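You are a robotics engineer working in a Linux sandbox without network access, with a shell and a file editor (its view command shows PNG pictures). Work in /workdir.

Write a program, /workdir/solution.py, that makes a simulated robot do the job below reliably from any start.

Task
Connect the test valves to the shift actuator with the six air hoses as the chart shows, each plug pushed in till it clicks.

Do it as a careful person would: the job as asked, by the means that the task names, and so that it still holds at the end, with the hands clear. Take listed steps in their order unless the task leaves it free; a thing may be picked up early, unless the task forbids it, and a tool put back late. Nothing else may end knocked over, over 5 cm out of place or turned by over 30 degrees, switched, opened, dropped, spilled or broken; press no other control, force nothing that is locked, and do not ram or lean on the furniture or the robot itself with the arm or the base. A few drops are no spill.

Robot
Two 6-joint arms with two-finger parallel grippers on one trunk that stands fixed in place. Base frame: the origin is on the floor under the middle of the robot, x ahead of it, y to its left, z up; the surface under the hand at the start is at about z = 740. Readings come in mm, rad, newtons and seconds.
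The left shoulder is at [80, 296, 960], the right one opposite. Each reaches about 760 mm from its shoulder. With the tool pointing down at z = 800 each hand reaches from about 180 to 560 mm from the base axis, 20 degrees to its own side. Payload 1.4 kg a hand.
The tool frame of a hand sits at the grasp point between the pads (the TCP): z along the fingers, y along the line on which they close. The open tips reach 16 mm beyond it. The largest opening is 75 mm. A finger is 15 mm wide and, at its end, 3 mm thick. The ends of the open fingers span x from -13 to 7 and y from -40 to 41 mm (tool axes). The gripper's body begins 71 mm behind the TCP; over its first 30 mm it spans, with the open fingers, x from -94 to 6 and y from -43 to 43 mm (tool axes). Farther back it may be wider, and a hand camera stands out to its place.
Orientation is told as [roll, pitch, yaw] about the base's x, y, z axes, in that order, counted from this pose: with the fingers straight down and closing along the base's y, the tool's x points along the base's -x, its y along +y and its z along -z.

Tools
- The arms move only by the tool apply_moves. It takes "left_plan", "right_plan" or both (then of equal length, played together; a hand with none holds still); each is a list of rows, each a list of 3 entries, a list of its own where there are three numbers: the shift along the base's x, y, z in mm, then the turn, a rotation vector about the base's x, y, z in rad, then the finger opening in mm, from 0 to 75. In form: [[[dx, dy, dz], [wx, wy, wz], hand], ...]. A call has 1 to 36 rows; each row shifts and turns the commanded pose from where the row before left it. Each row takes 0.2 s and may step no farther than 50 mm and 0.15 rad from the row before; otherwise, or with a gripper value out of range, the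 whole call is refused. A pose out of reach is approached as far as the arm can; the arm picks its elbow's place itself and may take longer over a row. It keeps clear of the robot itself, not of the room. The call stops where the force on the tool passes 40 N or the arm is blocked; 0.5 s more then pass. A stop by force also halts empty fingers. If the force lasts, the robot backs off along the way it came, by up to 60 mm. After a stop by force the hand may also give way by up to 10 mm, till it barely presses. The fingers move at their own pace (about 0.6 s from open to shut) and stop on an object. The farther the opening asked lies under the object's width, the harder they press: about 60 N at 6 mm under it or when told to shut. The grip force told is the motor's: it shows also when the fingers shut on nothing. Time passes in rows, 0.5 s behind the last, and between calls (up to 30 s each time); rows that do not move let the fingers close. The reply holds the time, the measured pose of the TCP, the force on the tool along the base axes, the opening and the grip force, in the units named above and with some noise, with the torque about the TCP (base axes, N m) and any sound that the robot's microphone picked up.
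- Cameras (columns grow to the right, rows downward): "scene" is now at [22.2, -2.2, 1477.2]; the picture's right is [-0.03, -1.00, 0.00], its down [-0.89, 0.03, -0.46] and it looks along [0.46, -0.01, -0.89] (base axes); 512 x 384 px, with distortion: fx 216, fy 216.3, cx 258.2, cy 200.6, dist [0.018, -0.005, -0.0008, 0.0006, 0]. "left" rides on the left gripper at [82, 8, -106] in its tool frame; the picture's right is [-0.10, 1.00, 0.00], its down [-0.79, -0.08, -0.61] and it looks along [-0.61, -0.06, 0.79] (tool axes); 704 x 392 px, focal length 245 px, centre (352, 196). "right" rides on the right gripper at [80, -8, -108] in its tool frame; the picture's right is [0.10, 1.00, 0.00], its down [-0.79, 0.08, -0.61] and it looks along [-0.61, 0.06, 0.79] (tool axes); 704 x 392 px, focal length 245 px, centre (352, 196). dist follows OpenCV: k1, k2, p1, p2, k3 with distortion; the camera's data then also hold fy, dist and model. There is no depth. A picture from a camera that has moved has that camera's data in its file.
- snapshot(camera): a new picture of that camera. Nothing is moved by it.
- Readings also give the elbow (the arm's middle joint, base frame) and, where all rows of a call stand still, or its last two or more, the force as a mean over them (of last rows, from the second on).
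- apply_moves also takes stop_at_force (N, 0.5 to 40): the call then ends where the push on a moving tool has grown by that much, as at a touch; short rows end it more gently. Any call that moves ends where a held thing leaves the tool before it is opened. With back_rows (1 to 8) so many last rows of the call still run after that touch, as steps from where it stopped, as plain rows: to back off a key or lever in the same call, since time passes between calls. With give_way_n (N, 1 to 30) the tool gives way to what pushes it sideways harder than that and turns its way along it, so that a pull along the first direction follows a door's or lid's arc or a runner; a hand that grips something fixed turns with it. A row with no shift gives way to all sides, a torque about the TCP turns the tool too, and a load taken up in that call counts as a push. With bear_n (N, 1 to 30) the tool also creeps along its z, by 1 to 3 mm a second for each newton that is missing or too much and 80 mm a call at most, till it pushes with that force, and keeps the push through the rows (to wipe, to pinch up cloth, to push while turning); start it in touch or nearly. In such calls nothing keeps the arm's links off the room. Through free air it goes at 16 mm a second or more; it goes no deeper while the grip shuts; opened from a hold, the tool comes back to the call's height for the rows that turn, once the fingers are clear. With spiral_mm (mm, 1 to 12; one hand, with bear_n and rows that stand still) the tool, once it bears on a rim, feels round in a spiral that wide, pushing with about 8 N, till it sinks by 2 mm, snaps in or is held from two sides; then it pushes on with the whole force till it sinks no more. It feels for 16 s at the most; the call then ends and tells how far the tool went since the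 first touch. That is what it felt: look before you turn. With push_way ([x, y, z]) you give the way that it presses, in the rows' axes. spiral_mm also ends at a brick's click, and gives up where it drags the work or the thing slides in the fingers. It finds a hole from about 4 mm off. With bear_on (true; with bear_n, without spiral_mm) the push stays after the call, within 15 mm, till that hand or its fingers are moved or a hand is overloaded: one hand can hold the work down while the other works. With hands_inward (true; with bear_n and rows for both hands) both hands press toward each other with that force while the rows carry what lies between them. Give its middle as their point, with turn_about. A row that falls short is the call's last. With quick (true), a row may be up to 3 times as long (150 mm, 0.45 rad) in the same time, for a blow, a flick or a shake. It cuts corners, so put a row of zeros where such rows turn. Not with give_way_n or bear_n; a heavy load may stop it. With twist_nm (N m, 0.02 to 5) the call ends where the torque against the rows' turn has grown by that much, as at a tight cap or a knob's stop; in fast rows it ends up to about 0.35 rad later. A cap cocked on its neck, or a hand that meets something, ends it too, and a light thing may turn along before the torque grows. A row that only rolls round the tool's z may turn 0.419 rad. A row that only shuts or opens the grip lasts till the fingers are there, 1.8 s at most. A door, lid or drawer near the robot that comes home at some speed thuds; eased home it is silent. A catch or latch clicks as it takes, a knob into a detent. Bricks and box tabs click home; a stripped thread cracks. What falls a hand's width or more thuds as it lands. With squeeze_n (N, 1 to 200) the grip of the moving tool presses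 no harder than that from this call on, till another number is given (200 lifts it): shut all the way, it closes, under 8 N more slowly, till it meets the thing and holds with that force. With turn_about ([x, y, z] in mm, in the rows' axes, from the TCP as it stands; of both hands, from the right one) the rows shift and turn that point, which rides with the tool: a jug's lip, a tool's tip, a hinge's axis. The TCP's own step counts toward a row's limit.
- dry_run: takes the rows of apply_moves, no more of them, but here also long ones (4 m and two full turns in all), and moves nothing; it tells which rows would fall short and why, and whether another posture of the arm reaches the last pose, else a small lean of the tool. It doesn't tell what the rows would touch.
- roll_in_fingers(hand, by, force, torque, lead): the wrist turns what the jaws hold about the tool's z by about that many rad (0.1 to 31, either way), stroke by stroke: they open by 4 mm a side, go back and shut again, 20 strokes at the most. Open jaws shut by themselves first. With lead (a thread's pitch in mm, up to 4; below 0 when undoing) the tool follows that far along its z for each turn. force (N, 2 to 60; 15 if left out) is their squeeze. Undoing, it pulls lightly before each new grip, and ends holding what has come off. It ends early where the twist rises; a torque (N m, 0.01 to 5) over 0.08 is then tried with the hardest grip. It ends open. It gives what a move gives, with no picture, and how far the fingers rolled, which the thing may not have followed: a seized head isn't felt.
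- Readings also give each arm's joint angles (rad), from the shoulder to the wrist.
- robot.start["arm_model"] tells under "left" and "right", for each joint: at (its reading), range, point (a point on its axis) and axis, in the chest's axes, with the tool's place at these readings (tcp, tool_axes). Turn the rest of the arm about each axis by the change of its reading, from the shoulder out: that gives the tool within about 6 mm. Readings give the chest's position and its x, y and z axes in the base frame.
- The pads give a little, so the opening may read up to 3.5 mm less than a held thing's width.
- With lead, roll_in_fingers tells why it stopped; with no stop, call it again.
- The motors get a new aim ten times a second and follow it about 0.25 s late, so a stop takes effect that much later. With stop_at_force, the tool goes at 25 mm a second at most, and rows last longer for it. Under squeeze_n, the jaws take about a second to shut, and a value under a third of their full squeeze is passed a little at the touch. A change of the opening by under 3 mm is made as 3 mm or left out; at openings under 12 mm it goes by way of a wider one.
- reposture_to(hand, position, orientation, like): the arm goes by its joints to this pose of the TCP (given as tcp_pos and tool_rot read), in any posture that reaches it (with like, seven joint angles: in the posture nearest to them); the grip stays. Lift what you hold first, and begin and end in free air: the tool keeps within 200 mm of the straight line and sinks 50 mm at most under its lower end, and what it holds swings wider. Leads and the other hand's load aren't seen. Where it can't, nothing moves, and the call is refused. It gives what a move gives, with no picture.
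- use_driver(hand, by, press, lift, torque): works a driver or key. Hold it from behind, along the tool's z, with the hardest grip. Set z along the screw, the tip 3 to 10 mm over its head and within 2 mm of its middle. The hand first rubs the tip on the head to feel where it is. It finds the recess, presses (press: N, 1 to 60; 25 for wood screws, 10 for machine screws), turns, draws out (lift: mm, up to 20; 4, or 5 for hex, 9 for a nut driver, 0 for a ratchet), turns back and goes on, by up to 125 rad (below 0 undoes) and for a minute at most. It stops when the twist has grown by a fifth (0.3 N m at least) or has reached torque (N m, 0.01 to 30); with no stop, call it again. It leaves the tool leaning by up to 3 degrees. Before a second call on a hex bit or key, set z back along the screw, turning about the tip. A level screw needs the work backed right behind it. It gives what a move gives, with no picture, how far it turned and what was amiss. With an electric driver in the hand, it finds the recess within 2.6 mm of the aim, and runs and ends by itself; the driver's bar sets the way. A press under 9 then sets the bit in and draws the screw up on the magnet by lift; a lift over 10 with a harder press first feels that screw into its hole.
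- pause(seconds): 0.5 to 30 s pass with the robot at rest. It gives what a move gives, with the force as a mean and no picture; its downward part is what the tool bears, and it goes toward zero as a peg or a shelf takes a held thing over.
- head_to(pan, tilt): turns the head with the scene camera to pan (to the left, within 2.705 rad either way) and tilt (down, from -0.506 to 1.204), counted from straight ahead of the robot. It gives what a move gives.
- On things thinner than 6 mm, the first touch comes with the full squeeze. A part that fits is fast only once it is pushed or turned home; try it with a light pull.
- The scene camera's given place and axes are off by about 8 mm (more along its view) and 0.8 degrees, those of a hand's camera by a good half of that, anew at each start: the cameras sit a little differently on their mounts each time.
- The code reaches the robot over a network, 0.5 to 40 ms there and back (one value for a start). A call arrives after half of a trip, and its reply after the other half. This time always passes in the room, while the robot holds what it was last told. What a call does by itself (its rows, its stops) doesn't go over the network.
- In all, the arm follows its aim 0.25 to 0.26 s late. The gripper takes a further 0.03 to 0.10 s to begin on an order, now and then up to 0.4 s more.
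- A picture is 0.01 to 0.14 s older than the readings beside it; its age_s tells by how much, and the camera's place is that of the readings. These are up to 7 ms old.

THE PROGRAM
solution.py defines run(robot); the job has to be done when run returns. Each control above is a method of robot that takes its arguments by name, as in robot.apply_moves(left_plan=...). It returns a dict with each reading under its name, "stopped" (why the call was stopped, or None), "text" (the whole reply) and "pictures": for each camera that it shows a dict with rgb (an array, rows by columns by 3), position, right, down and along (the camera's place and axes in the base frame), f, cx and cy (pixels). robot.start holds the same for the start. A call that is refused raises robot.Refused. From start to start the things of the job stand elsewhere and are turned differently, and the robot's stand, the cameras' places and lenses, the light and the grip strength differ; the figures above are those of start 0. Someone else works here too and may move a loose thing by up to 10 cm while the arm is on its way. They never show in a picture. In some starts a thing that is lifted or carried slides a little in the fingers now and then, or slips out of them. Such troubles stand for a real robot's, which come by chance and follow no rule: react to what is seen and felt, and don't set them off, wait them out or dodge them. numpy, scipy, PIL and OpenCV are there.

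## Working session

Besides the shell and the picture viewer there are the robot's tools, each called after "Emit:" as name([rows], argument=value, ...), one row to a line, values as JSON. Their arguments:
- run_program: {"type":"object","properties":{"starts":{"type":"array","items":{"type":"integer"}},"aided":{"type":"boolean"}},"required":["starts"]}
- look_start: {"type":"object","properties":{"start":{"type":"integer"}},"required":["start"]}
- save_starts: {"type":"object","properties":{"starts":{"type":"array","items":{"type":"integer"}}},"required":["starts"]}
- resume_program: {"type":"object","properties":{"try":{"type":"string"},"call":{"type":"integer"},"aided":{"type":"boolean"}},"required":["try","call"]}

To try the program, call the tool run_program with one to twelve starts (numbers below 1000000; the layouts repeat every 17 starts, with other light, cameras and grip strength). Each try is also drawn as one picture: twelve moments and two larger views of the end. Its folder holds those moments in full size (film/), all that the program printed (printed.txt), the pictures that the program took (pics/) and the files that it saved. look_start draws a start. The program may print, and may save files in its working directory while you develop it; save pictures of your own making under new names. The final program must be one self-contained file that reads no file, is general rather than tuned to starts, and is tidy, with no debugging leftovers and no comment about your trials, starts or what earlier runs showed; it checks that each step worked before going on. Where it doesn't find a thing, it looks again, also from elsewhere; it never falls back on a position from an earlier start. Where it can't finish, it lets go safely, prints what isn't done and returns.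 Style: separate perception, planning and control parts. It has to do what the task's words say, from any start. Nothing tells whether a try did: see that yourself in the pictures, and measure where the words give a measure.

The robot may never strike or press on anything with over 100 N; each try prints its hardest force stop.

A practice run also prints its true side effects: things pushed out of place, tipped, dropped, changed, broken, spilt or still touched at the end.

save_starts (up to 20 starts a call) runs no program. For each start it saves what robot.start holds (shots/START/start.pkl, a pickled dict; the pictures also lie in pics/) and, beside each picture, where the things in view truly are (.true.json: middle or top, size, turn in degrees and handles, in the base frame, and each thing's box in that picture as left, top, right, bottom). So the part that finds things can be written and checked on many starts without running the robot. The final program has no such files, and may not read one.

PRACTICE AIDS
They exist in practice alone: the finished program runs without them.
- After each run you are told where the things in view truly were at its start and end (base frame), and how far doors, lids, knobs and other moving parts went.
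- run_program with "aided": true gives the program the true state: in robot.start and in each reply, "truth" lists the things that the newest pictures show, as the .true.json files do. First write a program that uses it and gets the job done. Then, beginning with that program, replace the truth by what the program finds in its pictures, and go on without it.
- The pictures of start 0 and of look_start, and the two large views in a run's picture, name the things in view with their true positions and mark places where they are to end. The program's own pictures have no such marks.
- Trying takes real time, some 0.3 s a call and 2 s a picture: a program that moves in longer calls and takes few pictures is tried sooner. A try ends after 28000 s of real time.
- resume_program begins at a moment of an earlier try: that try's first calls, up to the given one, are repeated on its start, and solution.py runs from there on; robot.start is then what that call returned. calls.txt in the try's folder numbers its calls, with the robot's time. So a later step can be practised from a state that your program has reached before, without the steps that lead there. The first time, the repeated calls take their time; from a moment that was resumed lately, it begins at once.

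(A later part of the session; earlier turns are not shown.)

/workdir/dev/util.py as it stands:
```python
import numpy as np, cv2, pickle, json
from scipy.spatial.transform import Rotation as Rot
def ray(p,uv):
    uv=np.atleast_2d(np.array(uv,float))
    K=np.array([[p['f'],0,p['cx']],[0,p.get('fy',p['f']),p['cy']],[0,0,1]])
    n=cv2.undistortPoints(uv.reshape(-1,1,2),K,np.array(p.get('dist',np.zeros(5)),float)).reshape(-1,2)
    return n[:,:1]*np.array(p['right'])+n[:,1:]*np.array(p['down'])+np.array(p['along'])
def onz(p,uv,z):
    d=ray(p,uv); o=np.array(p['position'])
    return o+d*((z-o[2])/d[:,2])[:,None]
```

View /workdir/v/a.png

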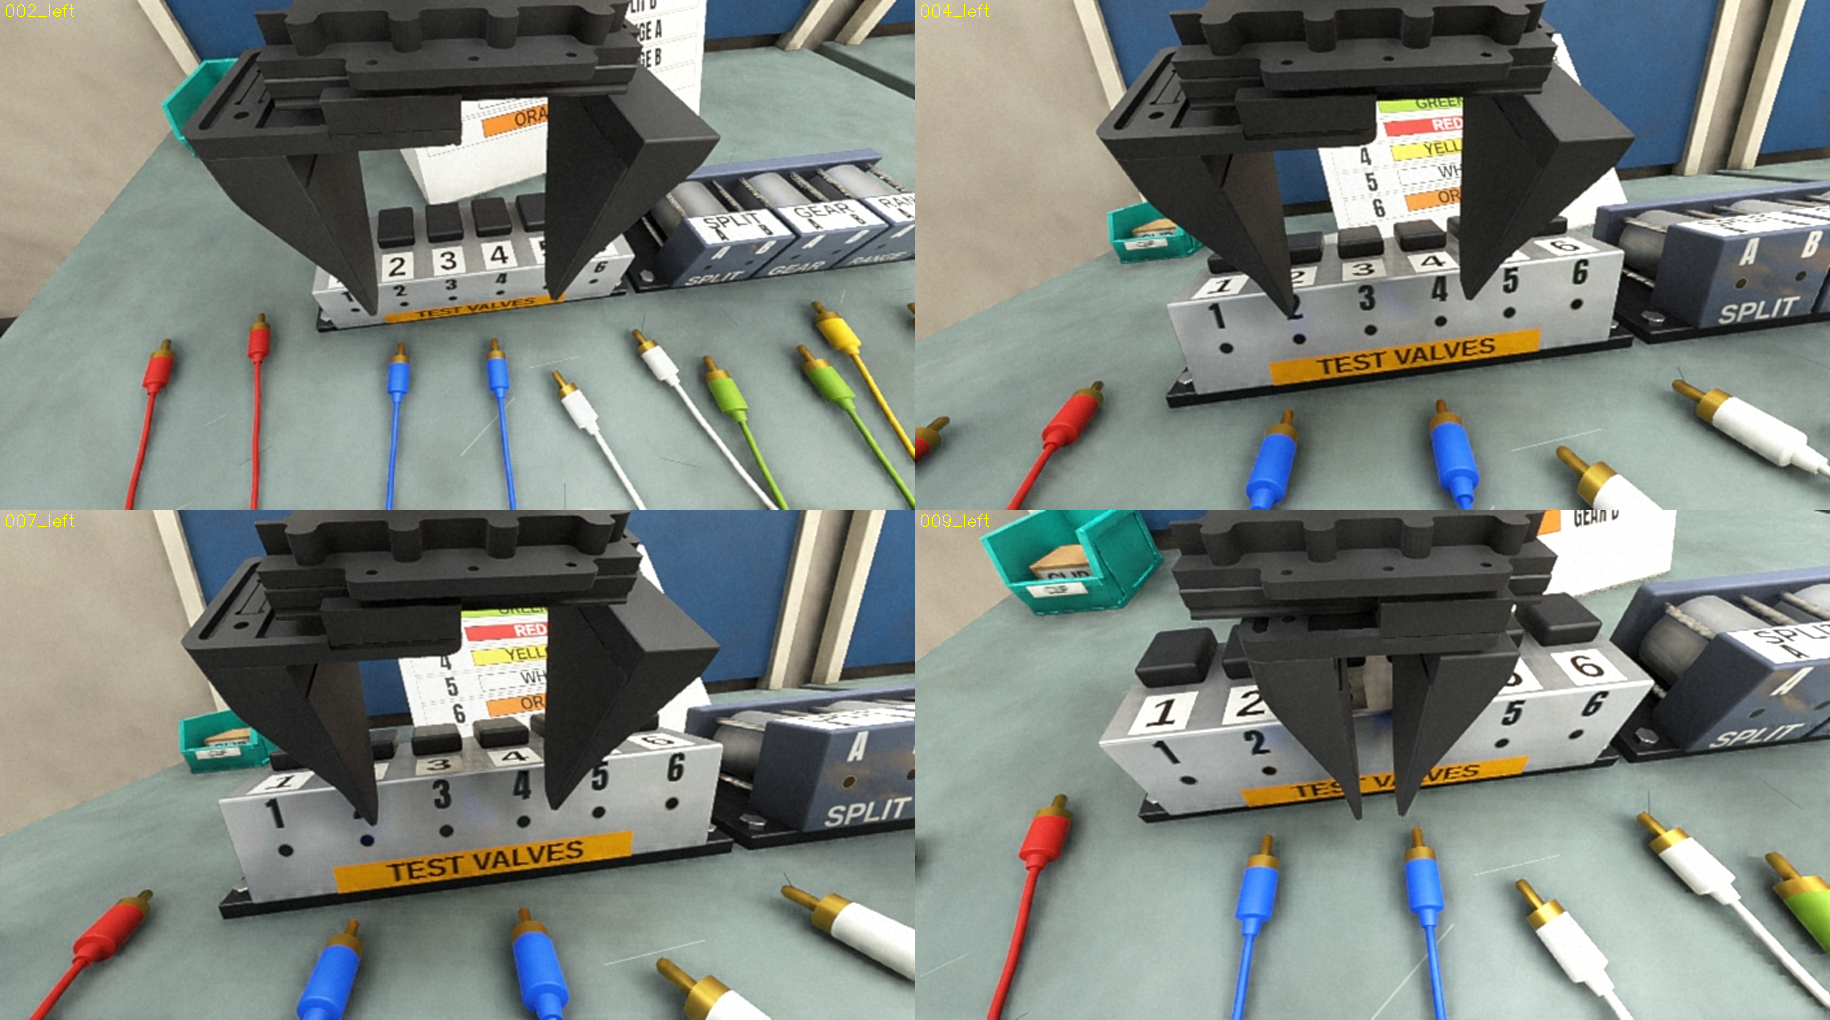

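View /workdir/v/b.png

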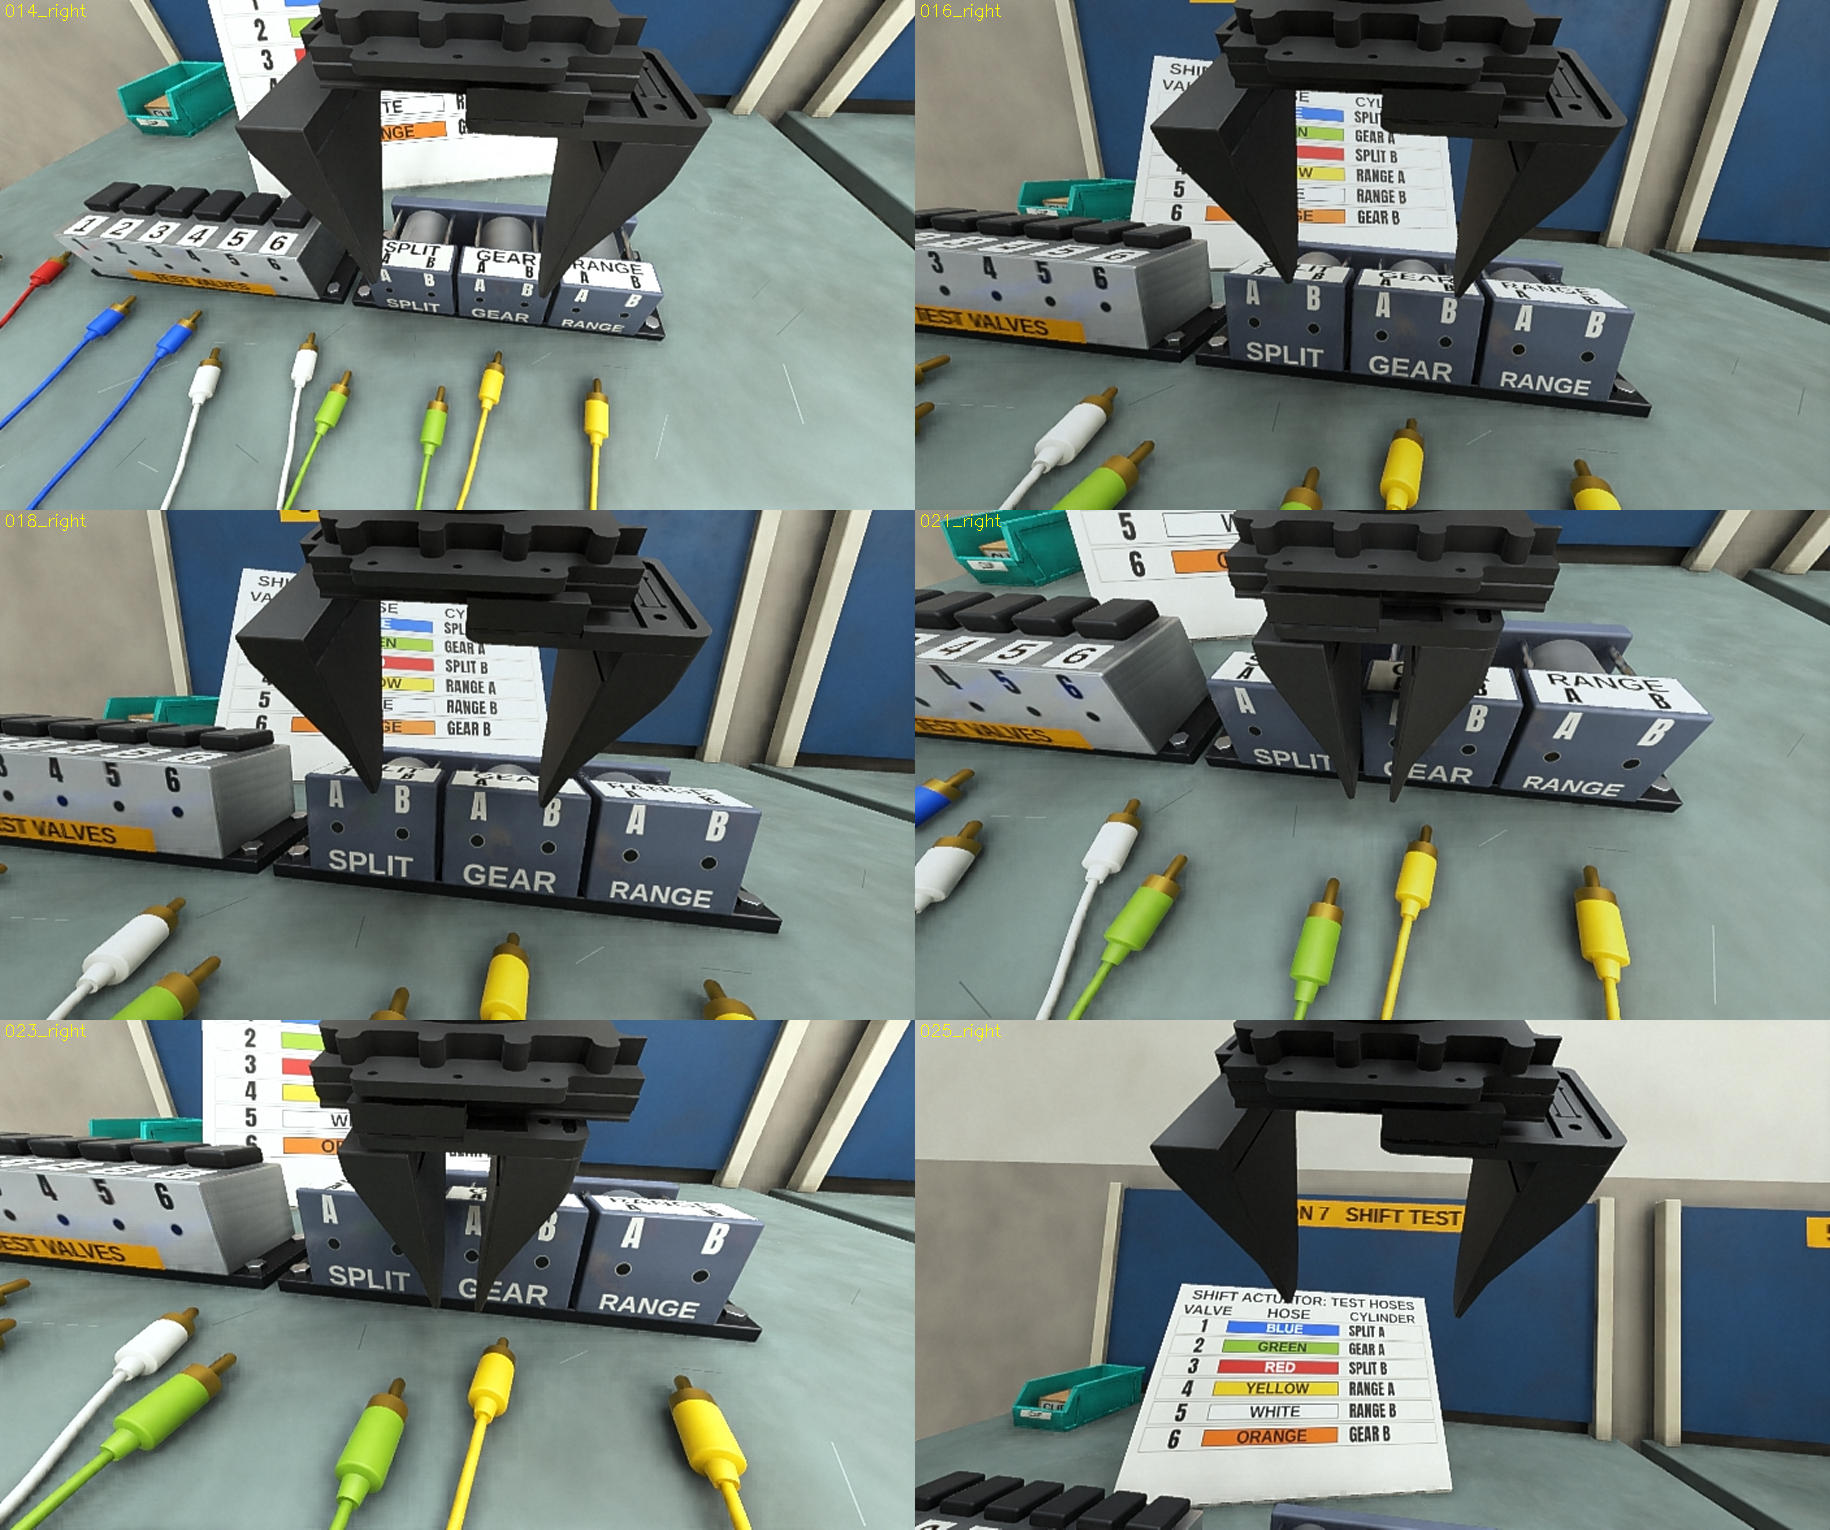

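View /workdir/v/c.png

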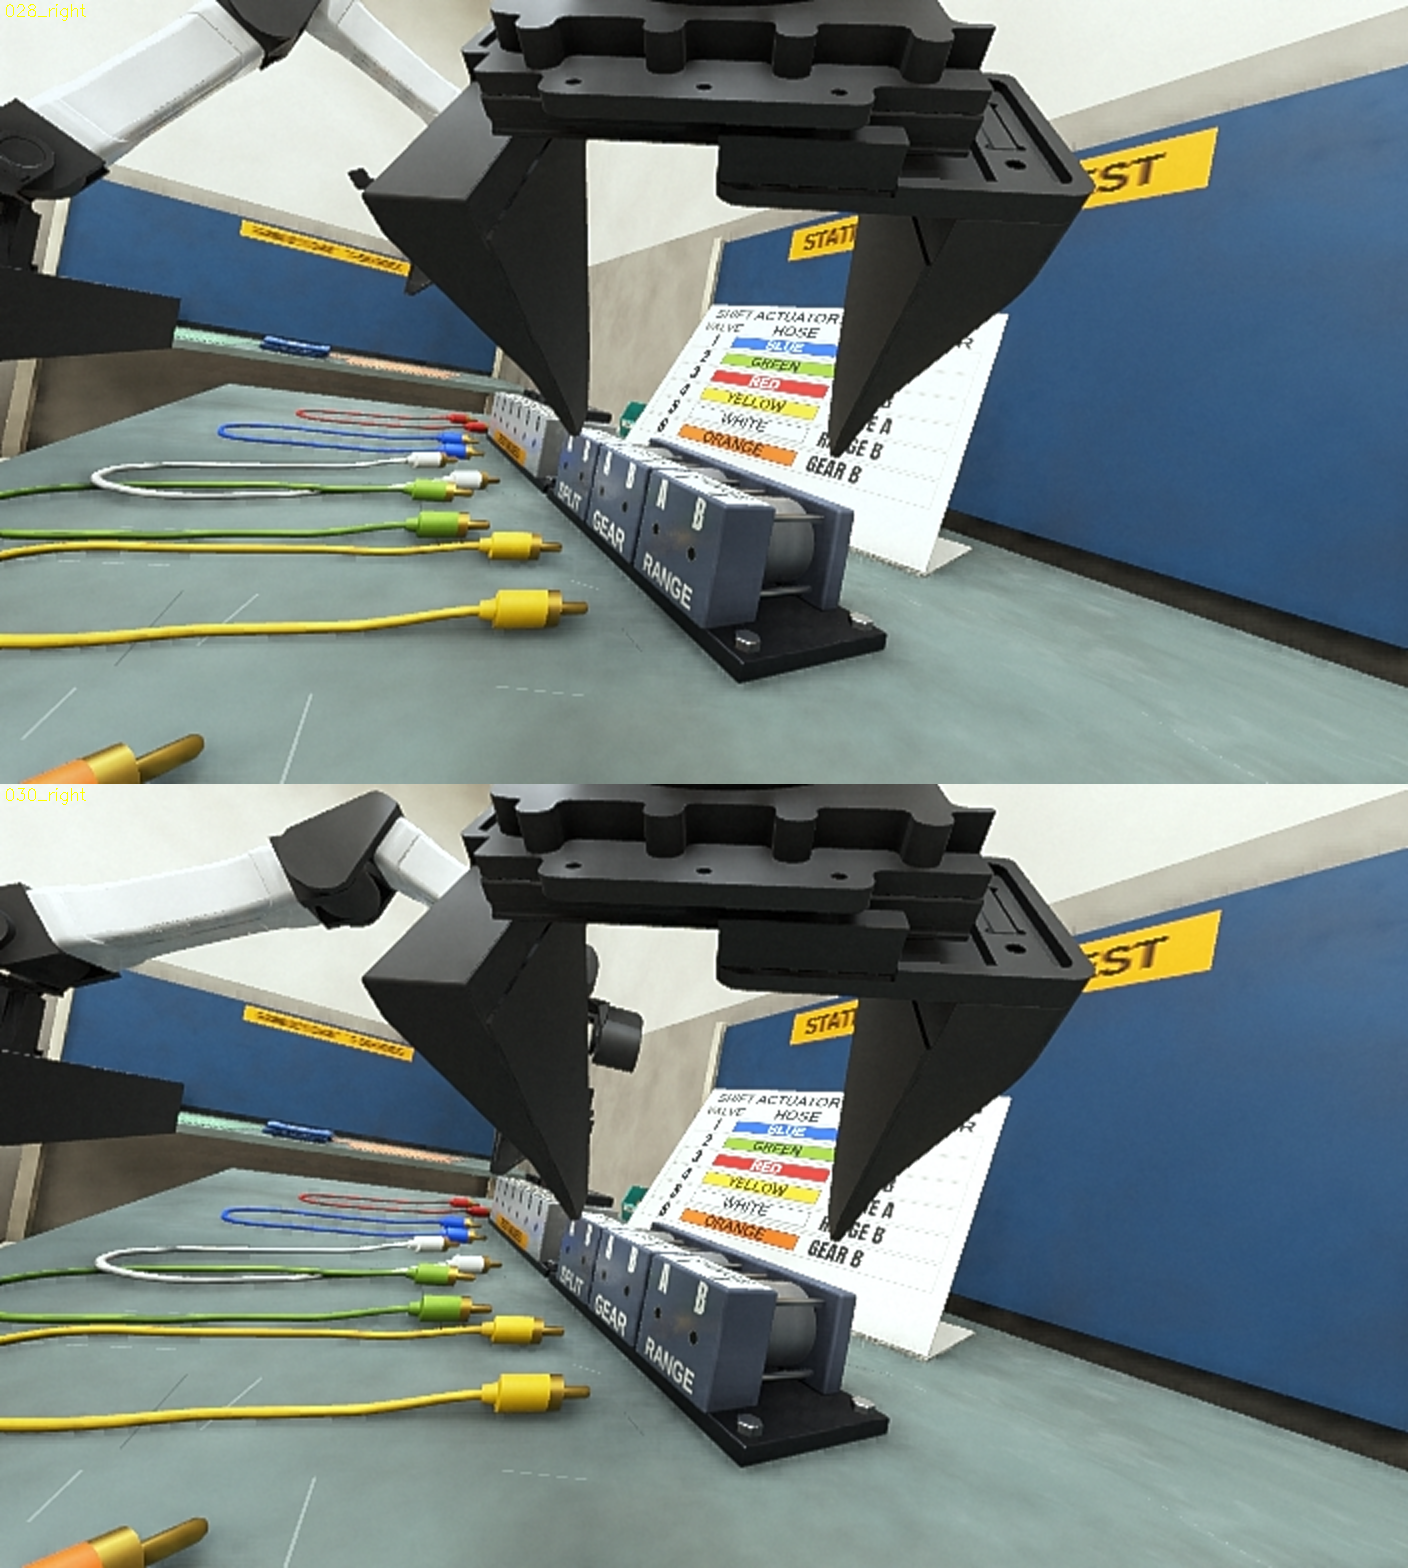

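```bash
cd /workdir; cat > dev/crop.py <<'E'
import sys,cv2,numpy as np
# crop.py out file x0 y0 x1 y1 scale  (coordinates in the upright (rotated) picture)
out,f=sys.argv[1:3]; x0,y0,x1,y1,s=map(int,sys.argv[3:8])
im=cv2.imread(f)
if im.shape[1]==704: im=im[::-1,::-1]
c=cv2.resize(im[y0:y1,x0:x1],None,fx=s,fy=s,interpolation=cv2.INTER_CUBIC)
for x in range((x0+19)//20*20,x1,20):
    X=int((x-x0+.5)*s); cv2.line(c,(X,0),(X,8),(0,0,255),1); cv2.putText(c,str(x),(X-12,20),0,.4,(0,0,255),1)
for y in range((y0+19)//20*20,y1,20):
    Y=int((y-y0+.5)*s); cv2.line(c,(0,Y),(8,Y),(0,0,255),1); cv2.putText(c,str(y),(10,Y+4),0,.4,(0,0,255),1)
cv2.imwrite(out,c)
E
P=runs/003_start0/pics; python3 dev/crop.py v/a.png $P/007_left.png 150 150 704 392 3;python3 dev/crop.py v/b.png $P/018_right.png 100 150 620 392 3; python3 dev/crop.py v/c.png $P/028_right.png 190 180 460 350 6
```

```text
(no output)
```

View /workdir/v/a.png

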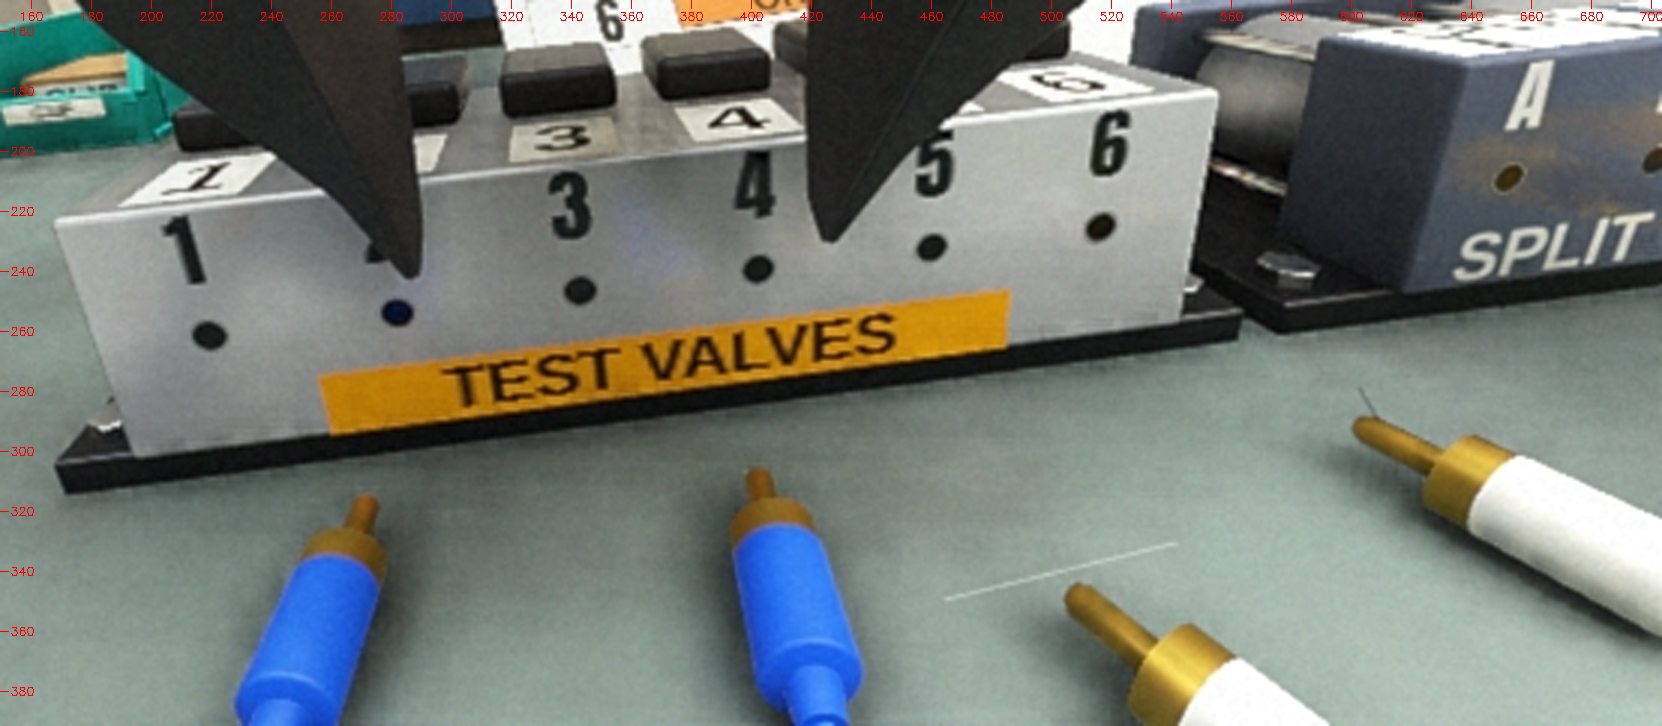

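View /workdir/v/b.png

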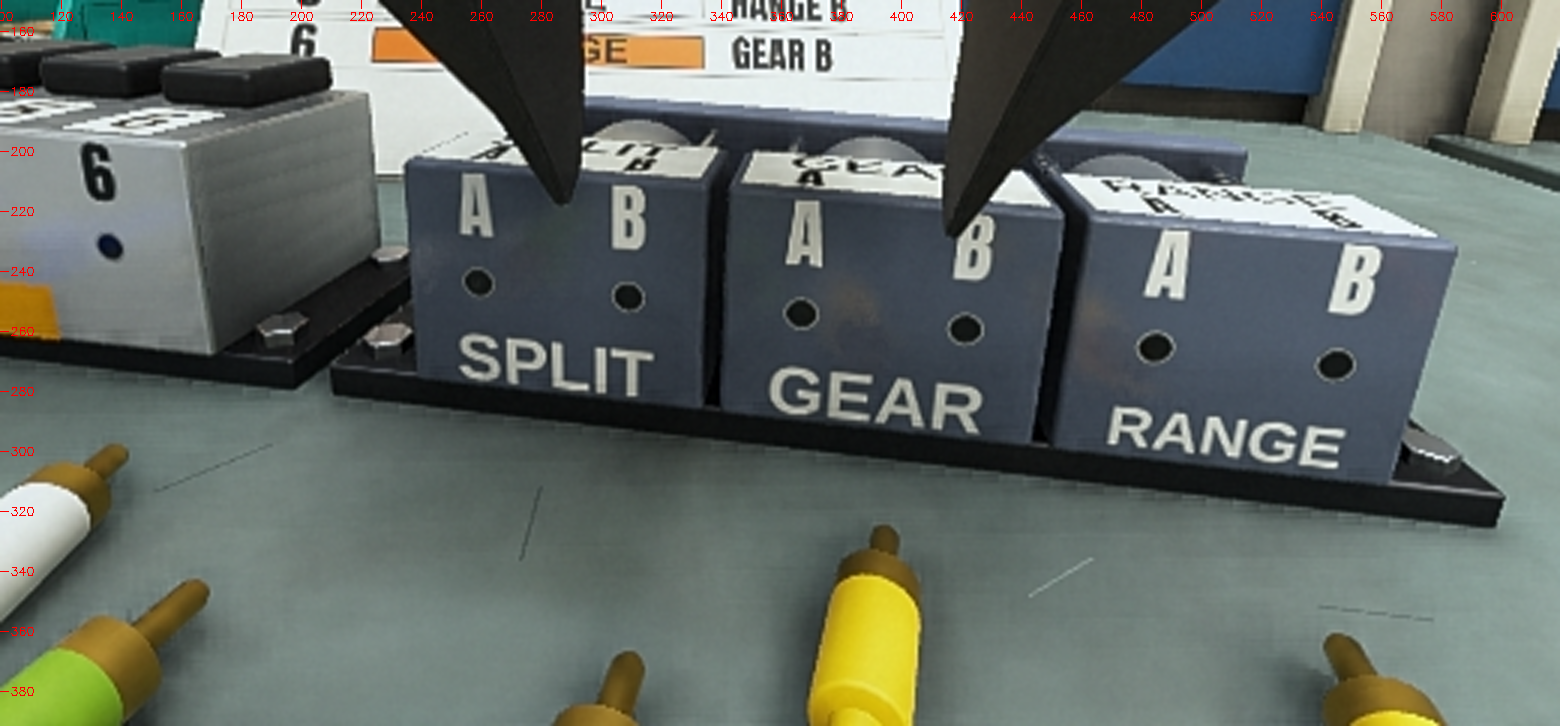

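View /workdir/v/c.png

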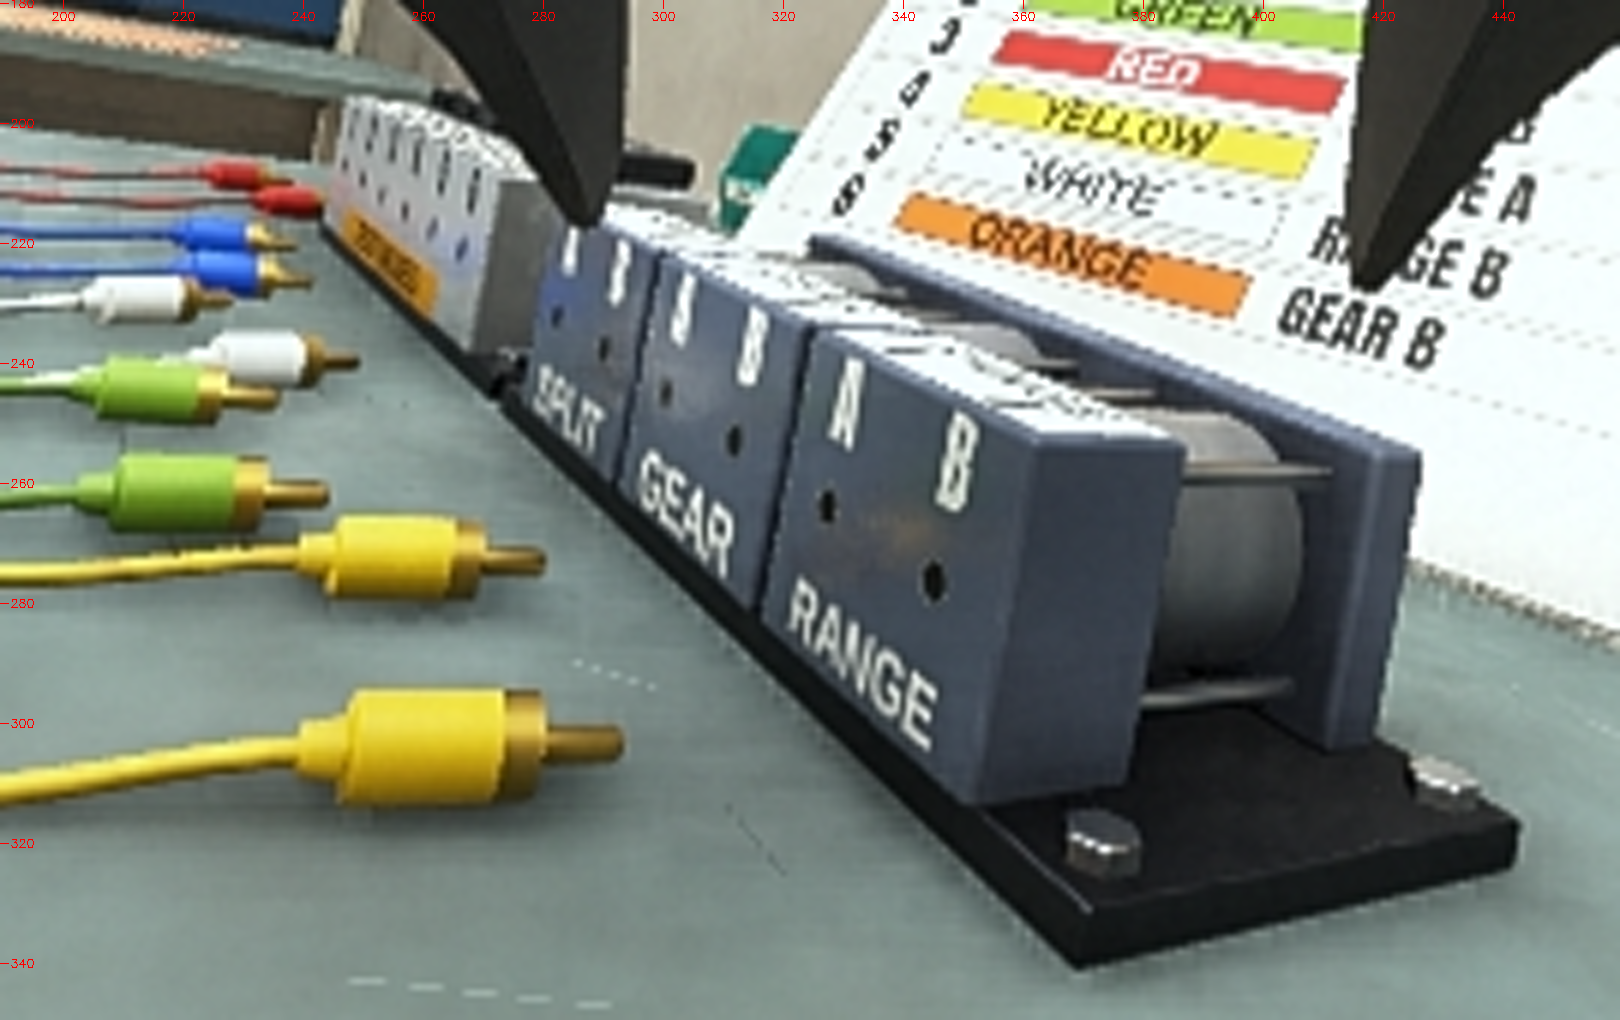

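```bash
cd /workdir; cat > dev/ba0.py <<'E'
import sys; sys.path.insert(0,'dev')
from util import *
from scipy.optimize import least_squares
P='runs/003_start0/pics/'
obs={
'007_left':((150,150,3),dict(v1=(210,336),v2=(398,313),v3=(580,291),v4=(758,269),v5=(932,247),v6=(1100,227),vTL=(55,224),vTR=(1216,92),vBL=(135,458),vBR=(1178,320),lTL=(320,375),lTR=(1010,290),lBL=(331,436),lBR=(1006,347),vbTL=(55,464),vbBL=(66,493),vbTR=(1242,313),vbBR=(1238,337),a1=(1509,178),abTL=(1280,305),abBL=(1280,334),bl=(367,497),br=(760,469),wl=(1068,587),wr=(1354,424))),
'018_right':((100,150,3),dict(v6=(110,246),a1=(479,283),a2=(628,297),a3=(801,314),a4=(965,329),a5=(1155,347),a6=(1335,365),sTL=(408,160),sTR=(712,181),sBL=(420,378),sBR=(703,405),gTL=(735,190),gTR=(1062,208),gBL=(722,410),gBR=(1032,440),rTL=(1092,222),rTR=(1456,246),rBL=(1055,444),rBR=(1392,481),abTL=(331,366),abBL=(333,393),abTR=(1504,497),abBR=(1497,527),vTR=(187,146),vBR=(212,354),vbTR=(295,360),vbBR=(296,388),wr=(126,452),gl=(206,586),gr=(630,654),yl=(884,528),yr=(1334,636))),
'028_right':((190,180,6),dict(a1=(557,316),a2=(604,350),a3=(666,391),a4=(735,440),a5=(828,506),a6=(933,581),v6=(461,249),v5=(432,228),v4=(405,211),rTR=(1032,440),rBR=(978,803),abTR=(1090,910),abBR=(1080,968),yr=(625,742),yl=(546,561),gr=(330,492),gl=(280,397),wr=(360,360),wl=(235,298),br=(312,283),bl=(298,243)))}
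pl=dict(bl=(475,220,-5),br=(468,140,-5),gl=(430,-28,-5),gr=(429,-108,-2),yl=(464,-149,-9),yr=(451,-228,-9),wl=(435,89,19),wr=(460,12,13))
names=dict(vx=526,vy=148,vyaw=0,ax=526,ay=-158,ayaw=0,vp=40,vh=35,vH=64,vW=125,B=8,lw=75,l0=8,l1=25,vbW=145,vbx=-2,ap=40,aP=84,ah=35,aH=64,aW=40,abW=145,abx=-2,tip=21)
def pts(g):
    o={}
    def V(y,z,x=0): c,s=np.cos(g['vyaw']),np.sin(g['vyaw']); return np.array([g['vx']+c*x-s*y,g['vy']+s*x+c*y,740+z])
    def A(y,z,x=0): c,s=np.cos(g['ayaw']),np.sin(g['ayaw']); return np.array([g['ax']+c*x-s*y,g['ay']+s*x+c*y,740+z])
    for i in range(6):
        o[f'v{i+1}']=V((2.5-i)*g['vp'],g['vh']); o[f'a{i+1}']=A((1-i//2)*g['aP']+(.5-i%2)*g['ap'],g['ah'])
    for n,s in (('L',1),('R',-1)):
        o['vT'+n]=V(s*g['vW'],g['vH']);o['vB'+n]=V(s*g['vW'],g['B']);o['lT'+n]=V(s*g['lw'],g['l1']);o['lB'+n]=V(s*g['lw'],g['l0'])
        o['vbT'+n]=V(s*g['vbW'],g['B'],g['vbx']);o['vbB'+n]=V(s*g['vbW'],0,g['vbx']);o['abT'+n]=A(s*g['abW'],g['B'],g['abx']);o['abB'+n]=A(s*g['abW'],0,g['abx'])
        for k,c in enumerate('sgr'):
            o[c+'T'+n]=A((1-k)*g['aP']+s*g['aW'],g['aH']);o[c+'B'+n]=A((1-k)*g['aP']+s*g['aW'],g['B'])
    for k,(x,y,a) in pl.items(): a=np.radians(a); o[k]=np.array([x+g['tip']*np.cos(a),y+g['tip']*np.sin(a),748])
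    return o
cams={k:json.load(open(P+k+'.json')) for k in obs}
def res(x):
    g=dict(zip(names,x)); o=pts(g); r=[]
    for i,(k,((x0,y0,s),d)) in enumerate(obs.items()):
        c=cams[k]; e=x[len(names)+6*i:][:6]
        R=Rot.from_rotvec(e[:3]).as_matrix()@np.array([c['right'],c['down'],c['along']]).T; t=np.array(c['position'])+e[3:]
        for n,(X,Y) in d.items():
            q=R.T@(o[n]-t); u=704-(x0+X/s); v=392-(y0+Y/s)
            r+=[c['f']*q[0]/q[2]+352-u,c['f']*q[1]/q[2]+196-v]
    r.append((g['tip']-21)*1)
    return np.array(r)
s=least_squares(res,np.r_[list(names.values()),np.zeros(18)],loss='soft_l1',f_scale=.5)
print({k:round(v,3) for k,v in zip(names,s.x)}); e=s.x[len(names):].reshape(-1,6); print(np.degrees(e[:,:3]).round(2),e[:,3:].round(1)); print(np.sqrt(np.mean(s.fun**2)))
E
python3 dev/ba0.py | sed 's/np.float64//g'
```

```text
{'vx': (515.084), 'vy': (149.697), 'vyaw': (0.003), 'ax': (515.269), 'ay': (-151.06), 'ayaw': (-0.001), 'vp': (40.279), 'vh': (38.945), 'vH': (68.51), 'vW': (124.25), 'B': (9.992), 'lw': (80.469), 'l0': (9.438), 'l1': (25.419), 'vbW': (144.524), 'vbx': (3.162), 'ap': (38.086), 'aP': (80.36), 'ah': (38.87), 'aH': (68.882), 'aW': (37.384), 'abW': (145.261), 'abx': (2.683), 'tip': (21.103)}
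[[ 2.38  0.01 -0.35]
 [ 0.42 -3.52  1.98]
 [-1.93 -4.16  1.35]] [[  7.2   1.5   4.2]
 [-10.5   0.9   1.2]
 [ -0.2  -9.    6.3]]
0.7860665473498039
```

```bash
cd /workdir; cat > solution.py <<'E'
import numpy as np, time, pickle
from scipy.spatial.transform import Rotation as Rot
def run(robot):
    st=robot.start; log=[]
    cmd={h:(np.array(st[h+'_tcp_pos'],float),Rot.from_euler('xyz',st[h+'_tool_rot'])) for h in('left','right')}
    def go(g=75,**t):
        n=1;d={}
        for h,(p,rpy) in t.items():
            p0,r0=cmd[h]; p=np.array(p,float); r=Rot.from_euler('xyz',rpy)
            w=(r*r0.inv()).as_rotvec(); n=max(n,int(max(np.linalg.norm(p-p0)/35,np.linalg.norm(w)/.12))+1)
            d[h]=(p-p0,w); cmd[h]=(p,r)
        o=robot.apply_moves(**{h+'_plan':[[list(a/n),list(w/n),g]]*n+[[[0,0,0],[0,0,0],g]]*2 for h,(a,w) in d.items()})
        log.append(('go',dict(cmd),o)); return o
    def snap(*cs):
        for c in cs: log.append(('snap',c,robot.snapshot(camera=c)))
    go(left=([300,480,1000],[0,0,0]),right=([300,-480,1000],[0,0,0])); snap('scene')
    go(left=([400,190,930],[0,-.15,0]),right=([400,-190,930],[0,-.15,0])); snap('left','right')
    go(left=([450,150,870],[0,-.7,0]),right=([450,-150,870],[0,-.7,0])); snap('left','right')
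    go(left=([450,280,870],[0,-.7,-.2]),right=([450,-20,870],[0,-.7,0])); snap('left','right')
    go(left=([450,20,870],[0,-.7,0]),right=([450,-280,870],[0,-.7,.2])); snap('left','right')
    go(left=([400,400,950],[0,-.5,0]),right=([450,-120,1030],[0,-.95,0.1])); snap('right')
    pickle.dump((st,log),open('log.pkl','wb'))
E
```

```text
(no output)
```

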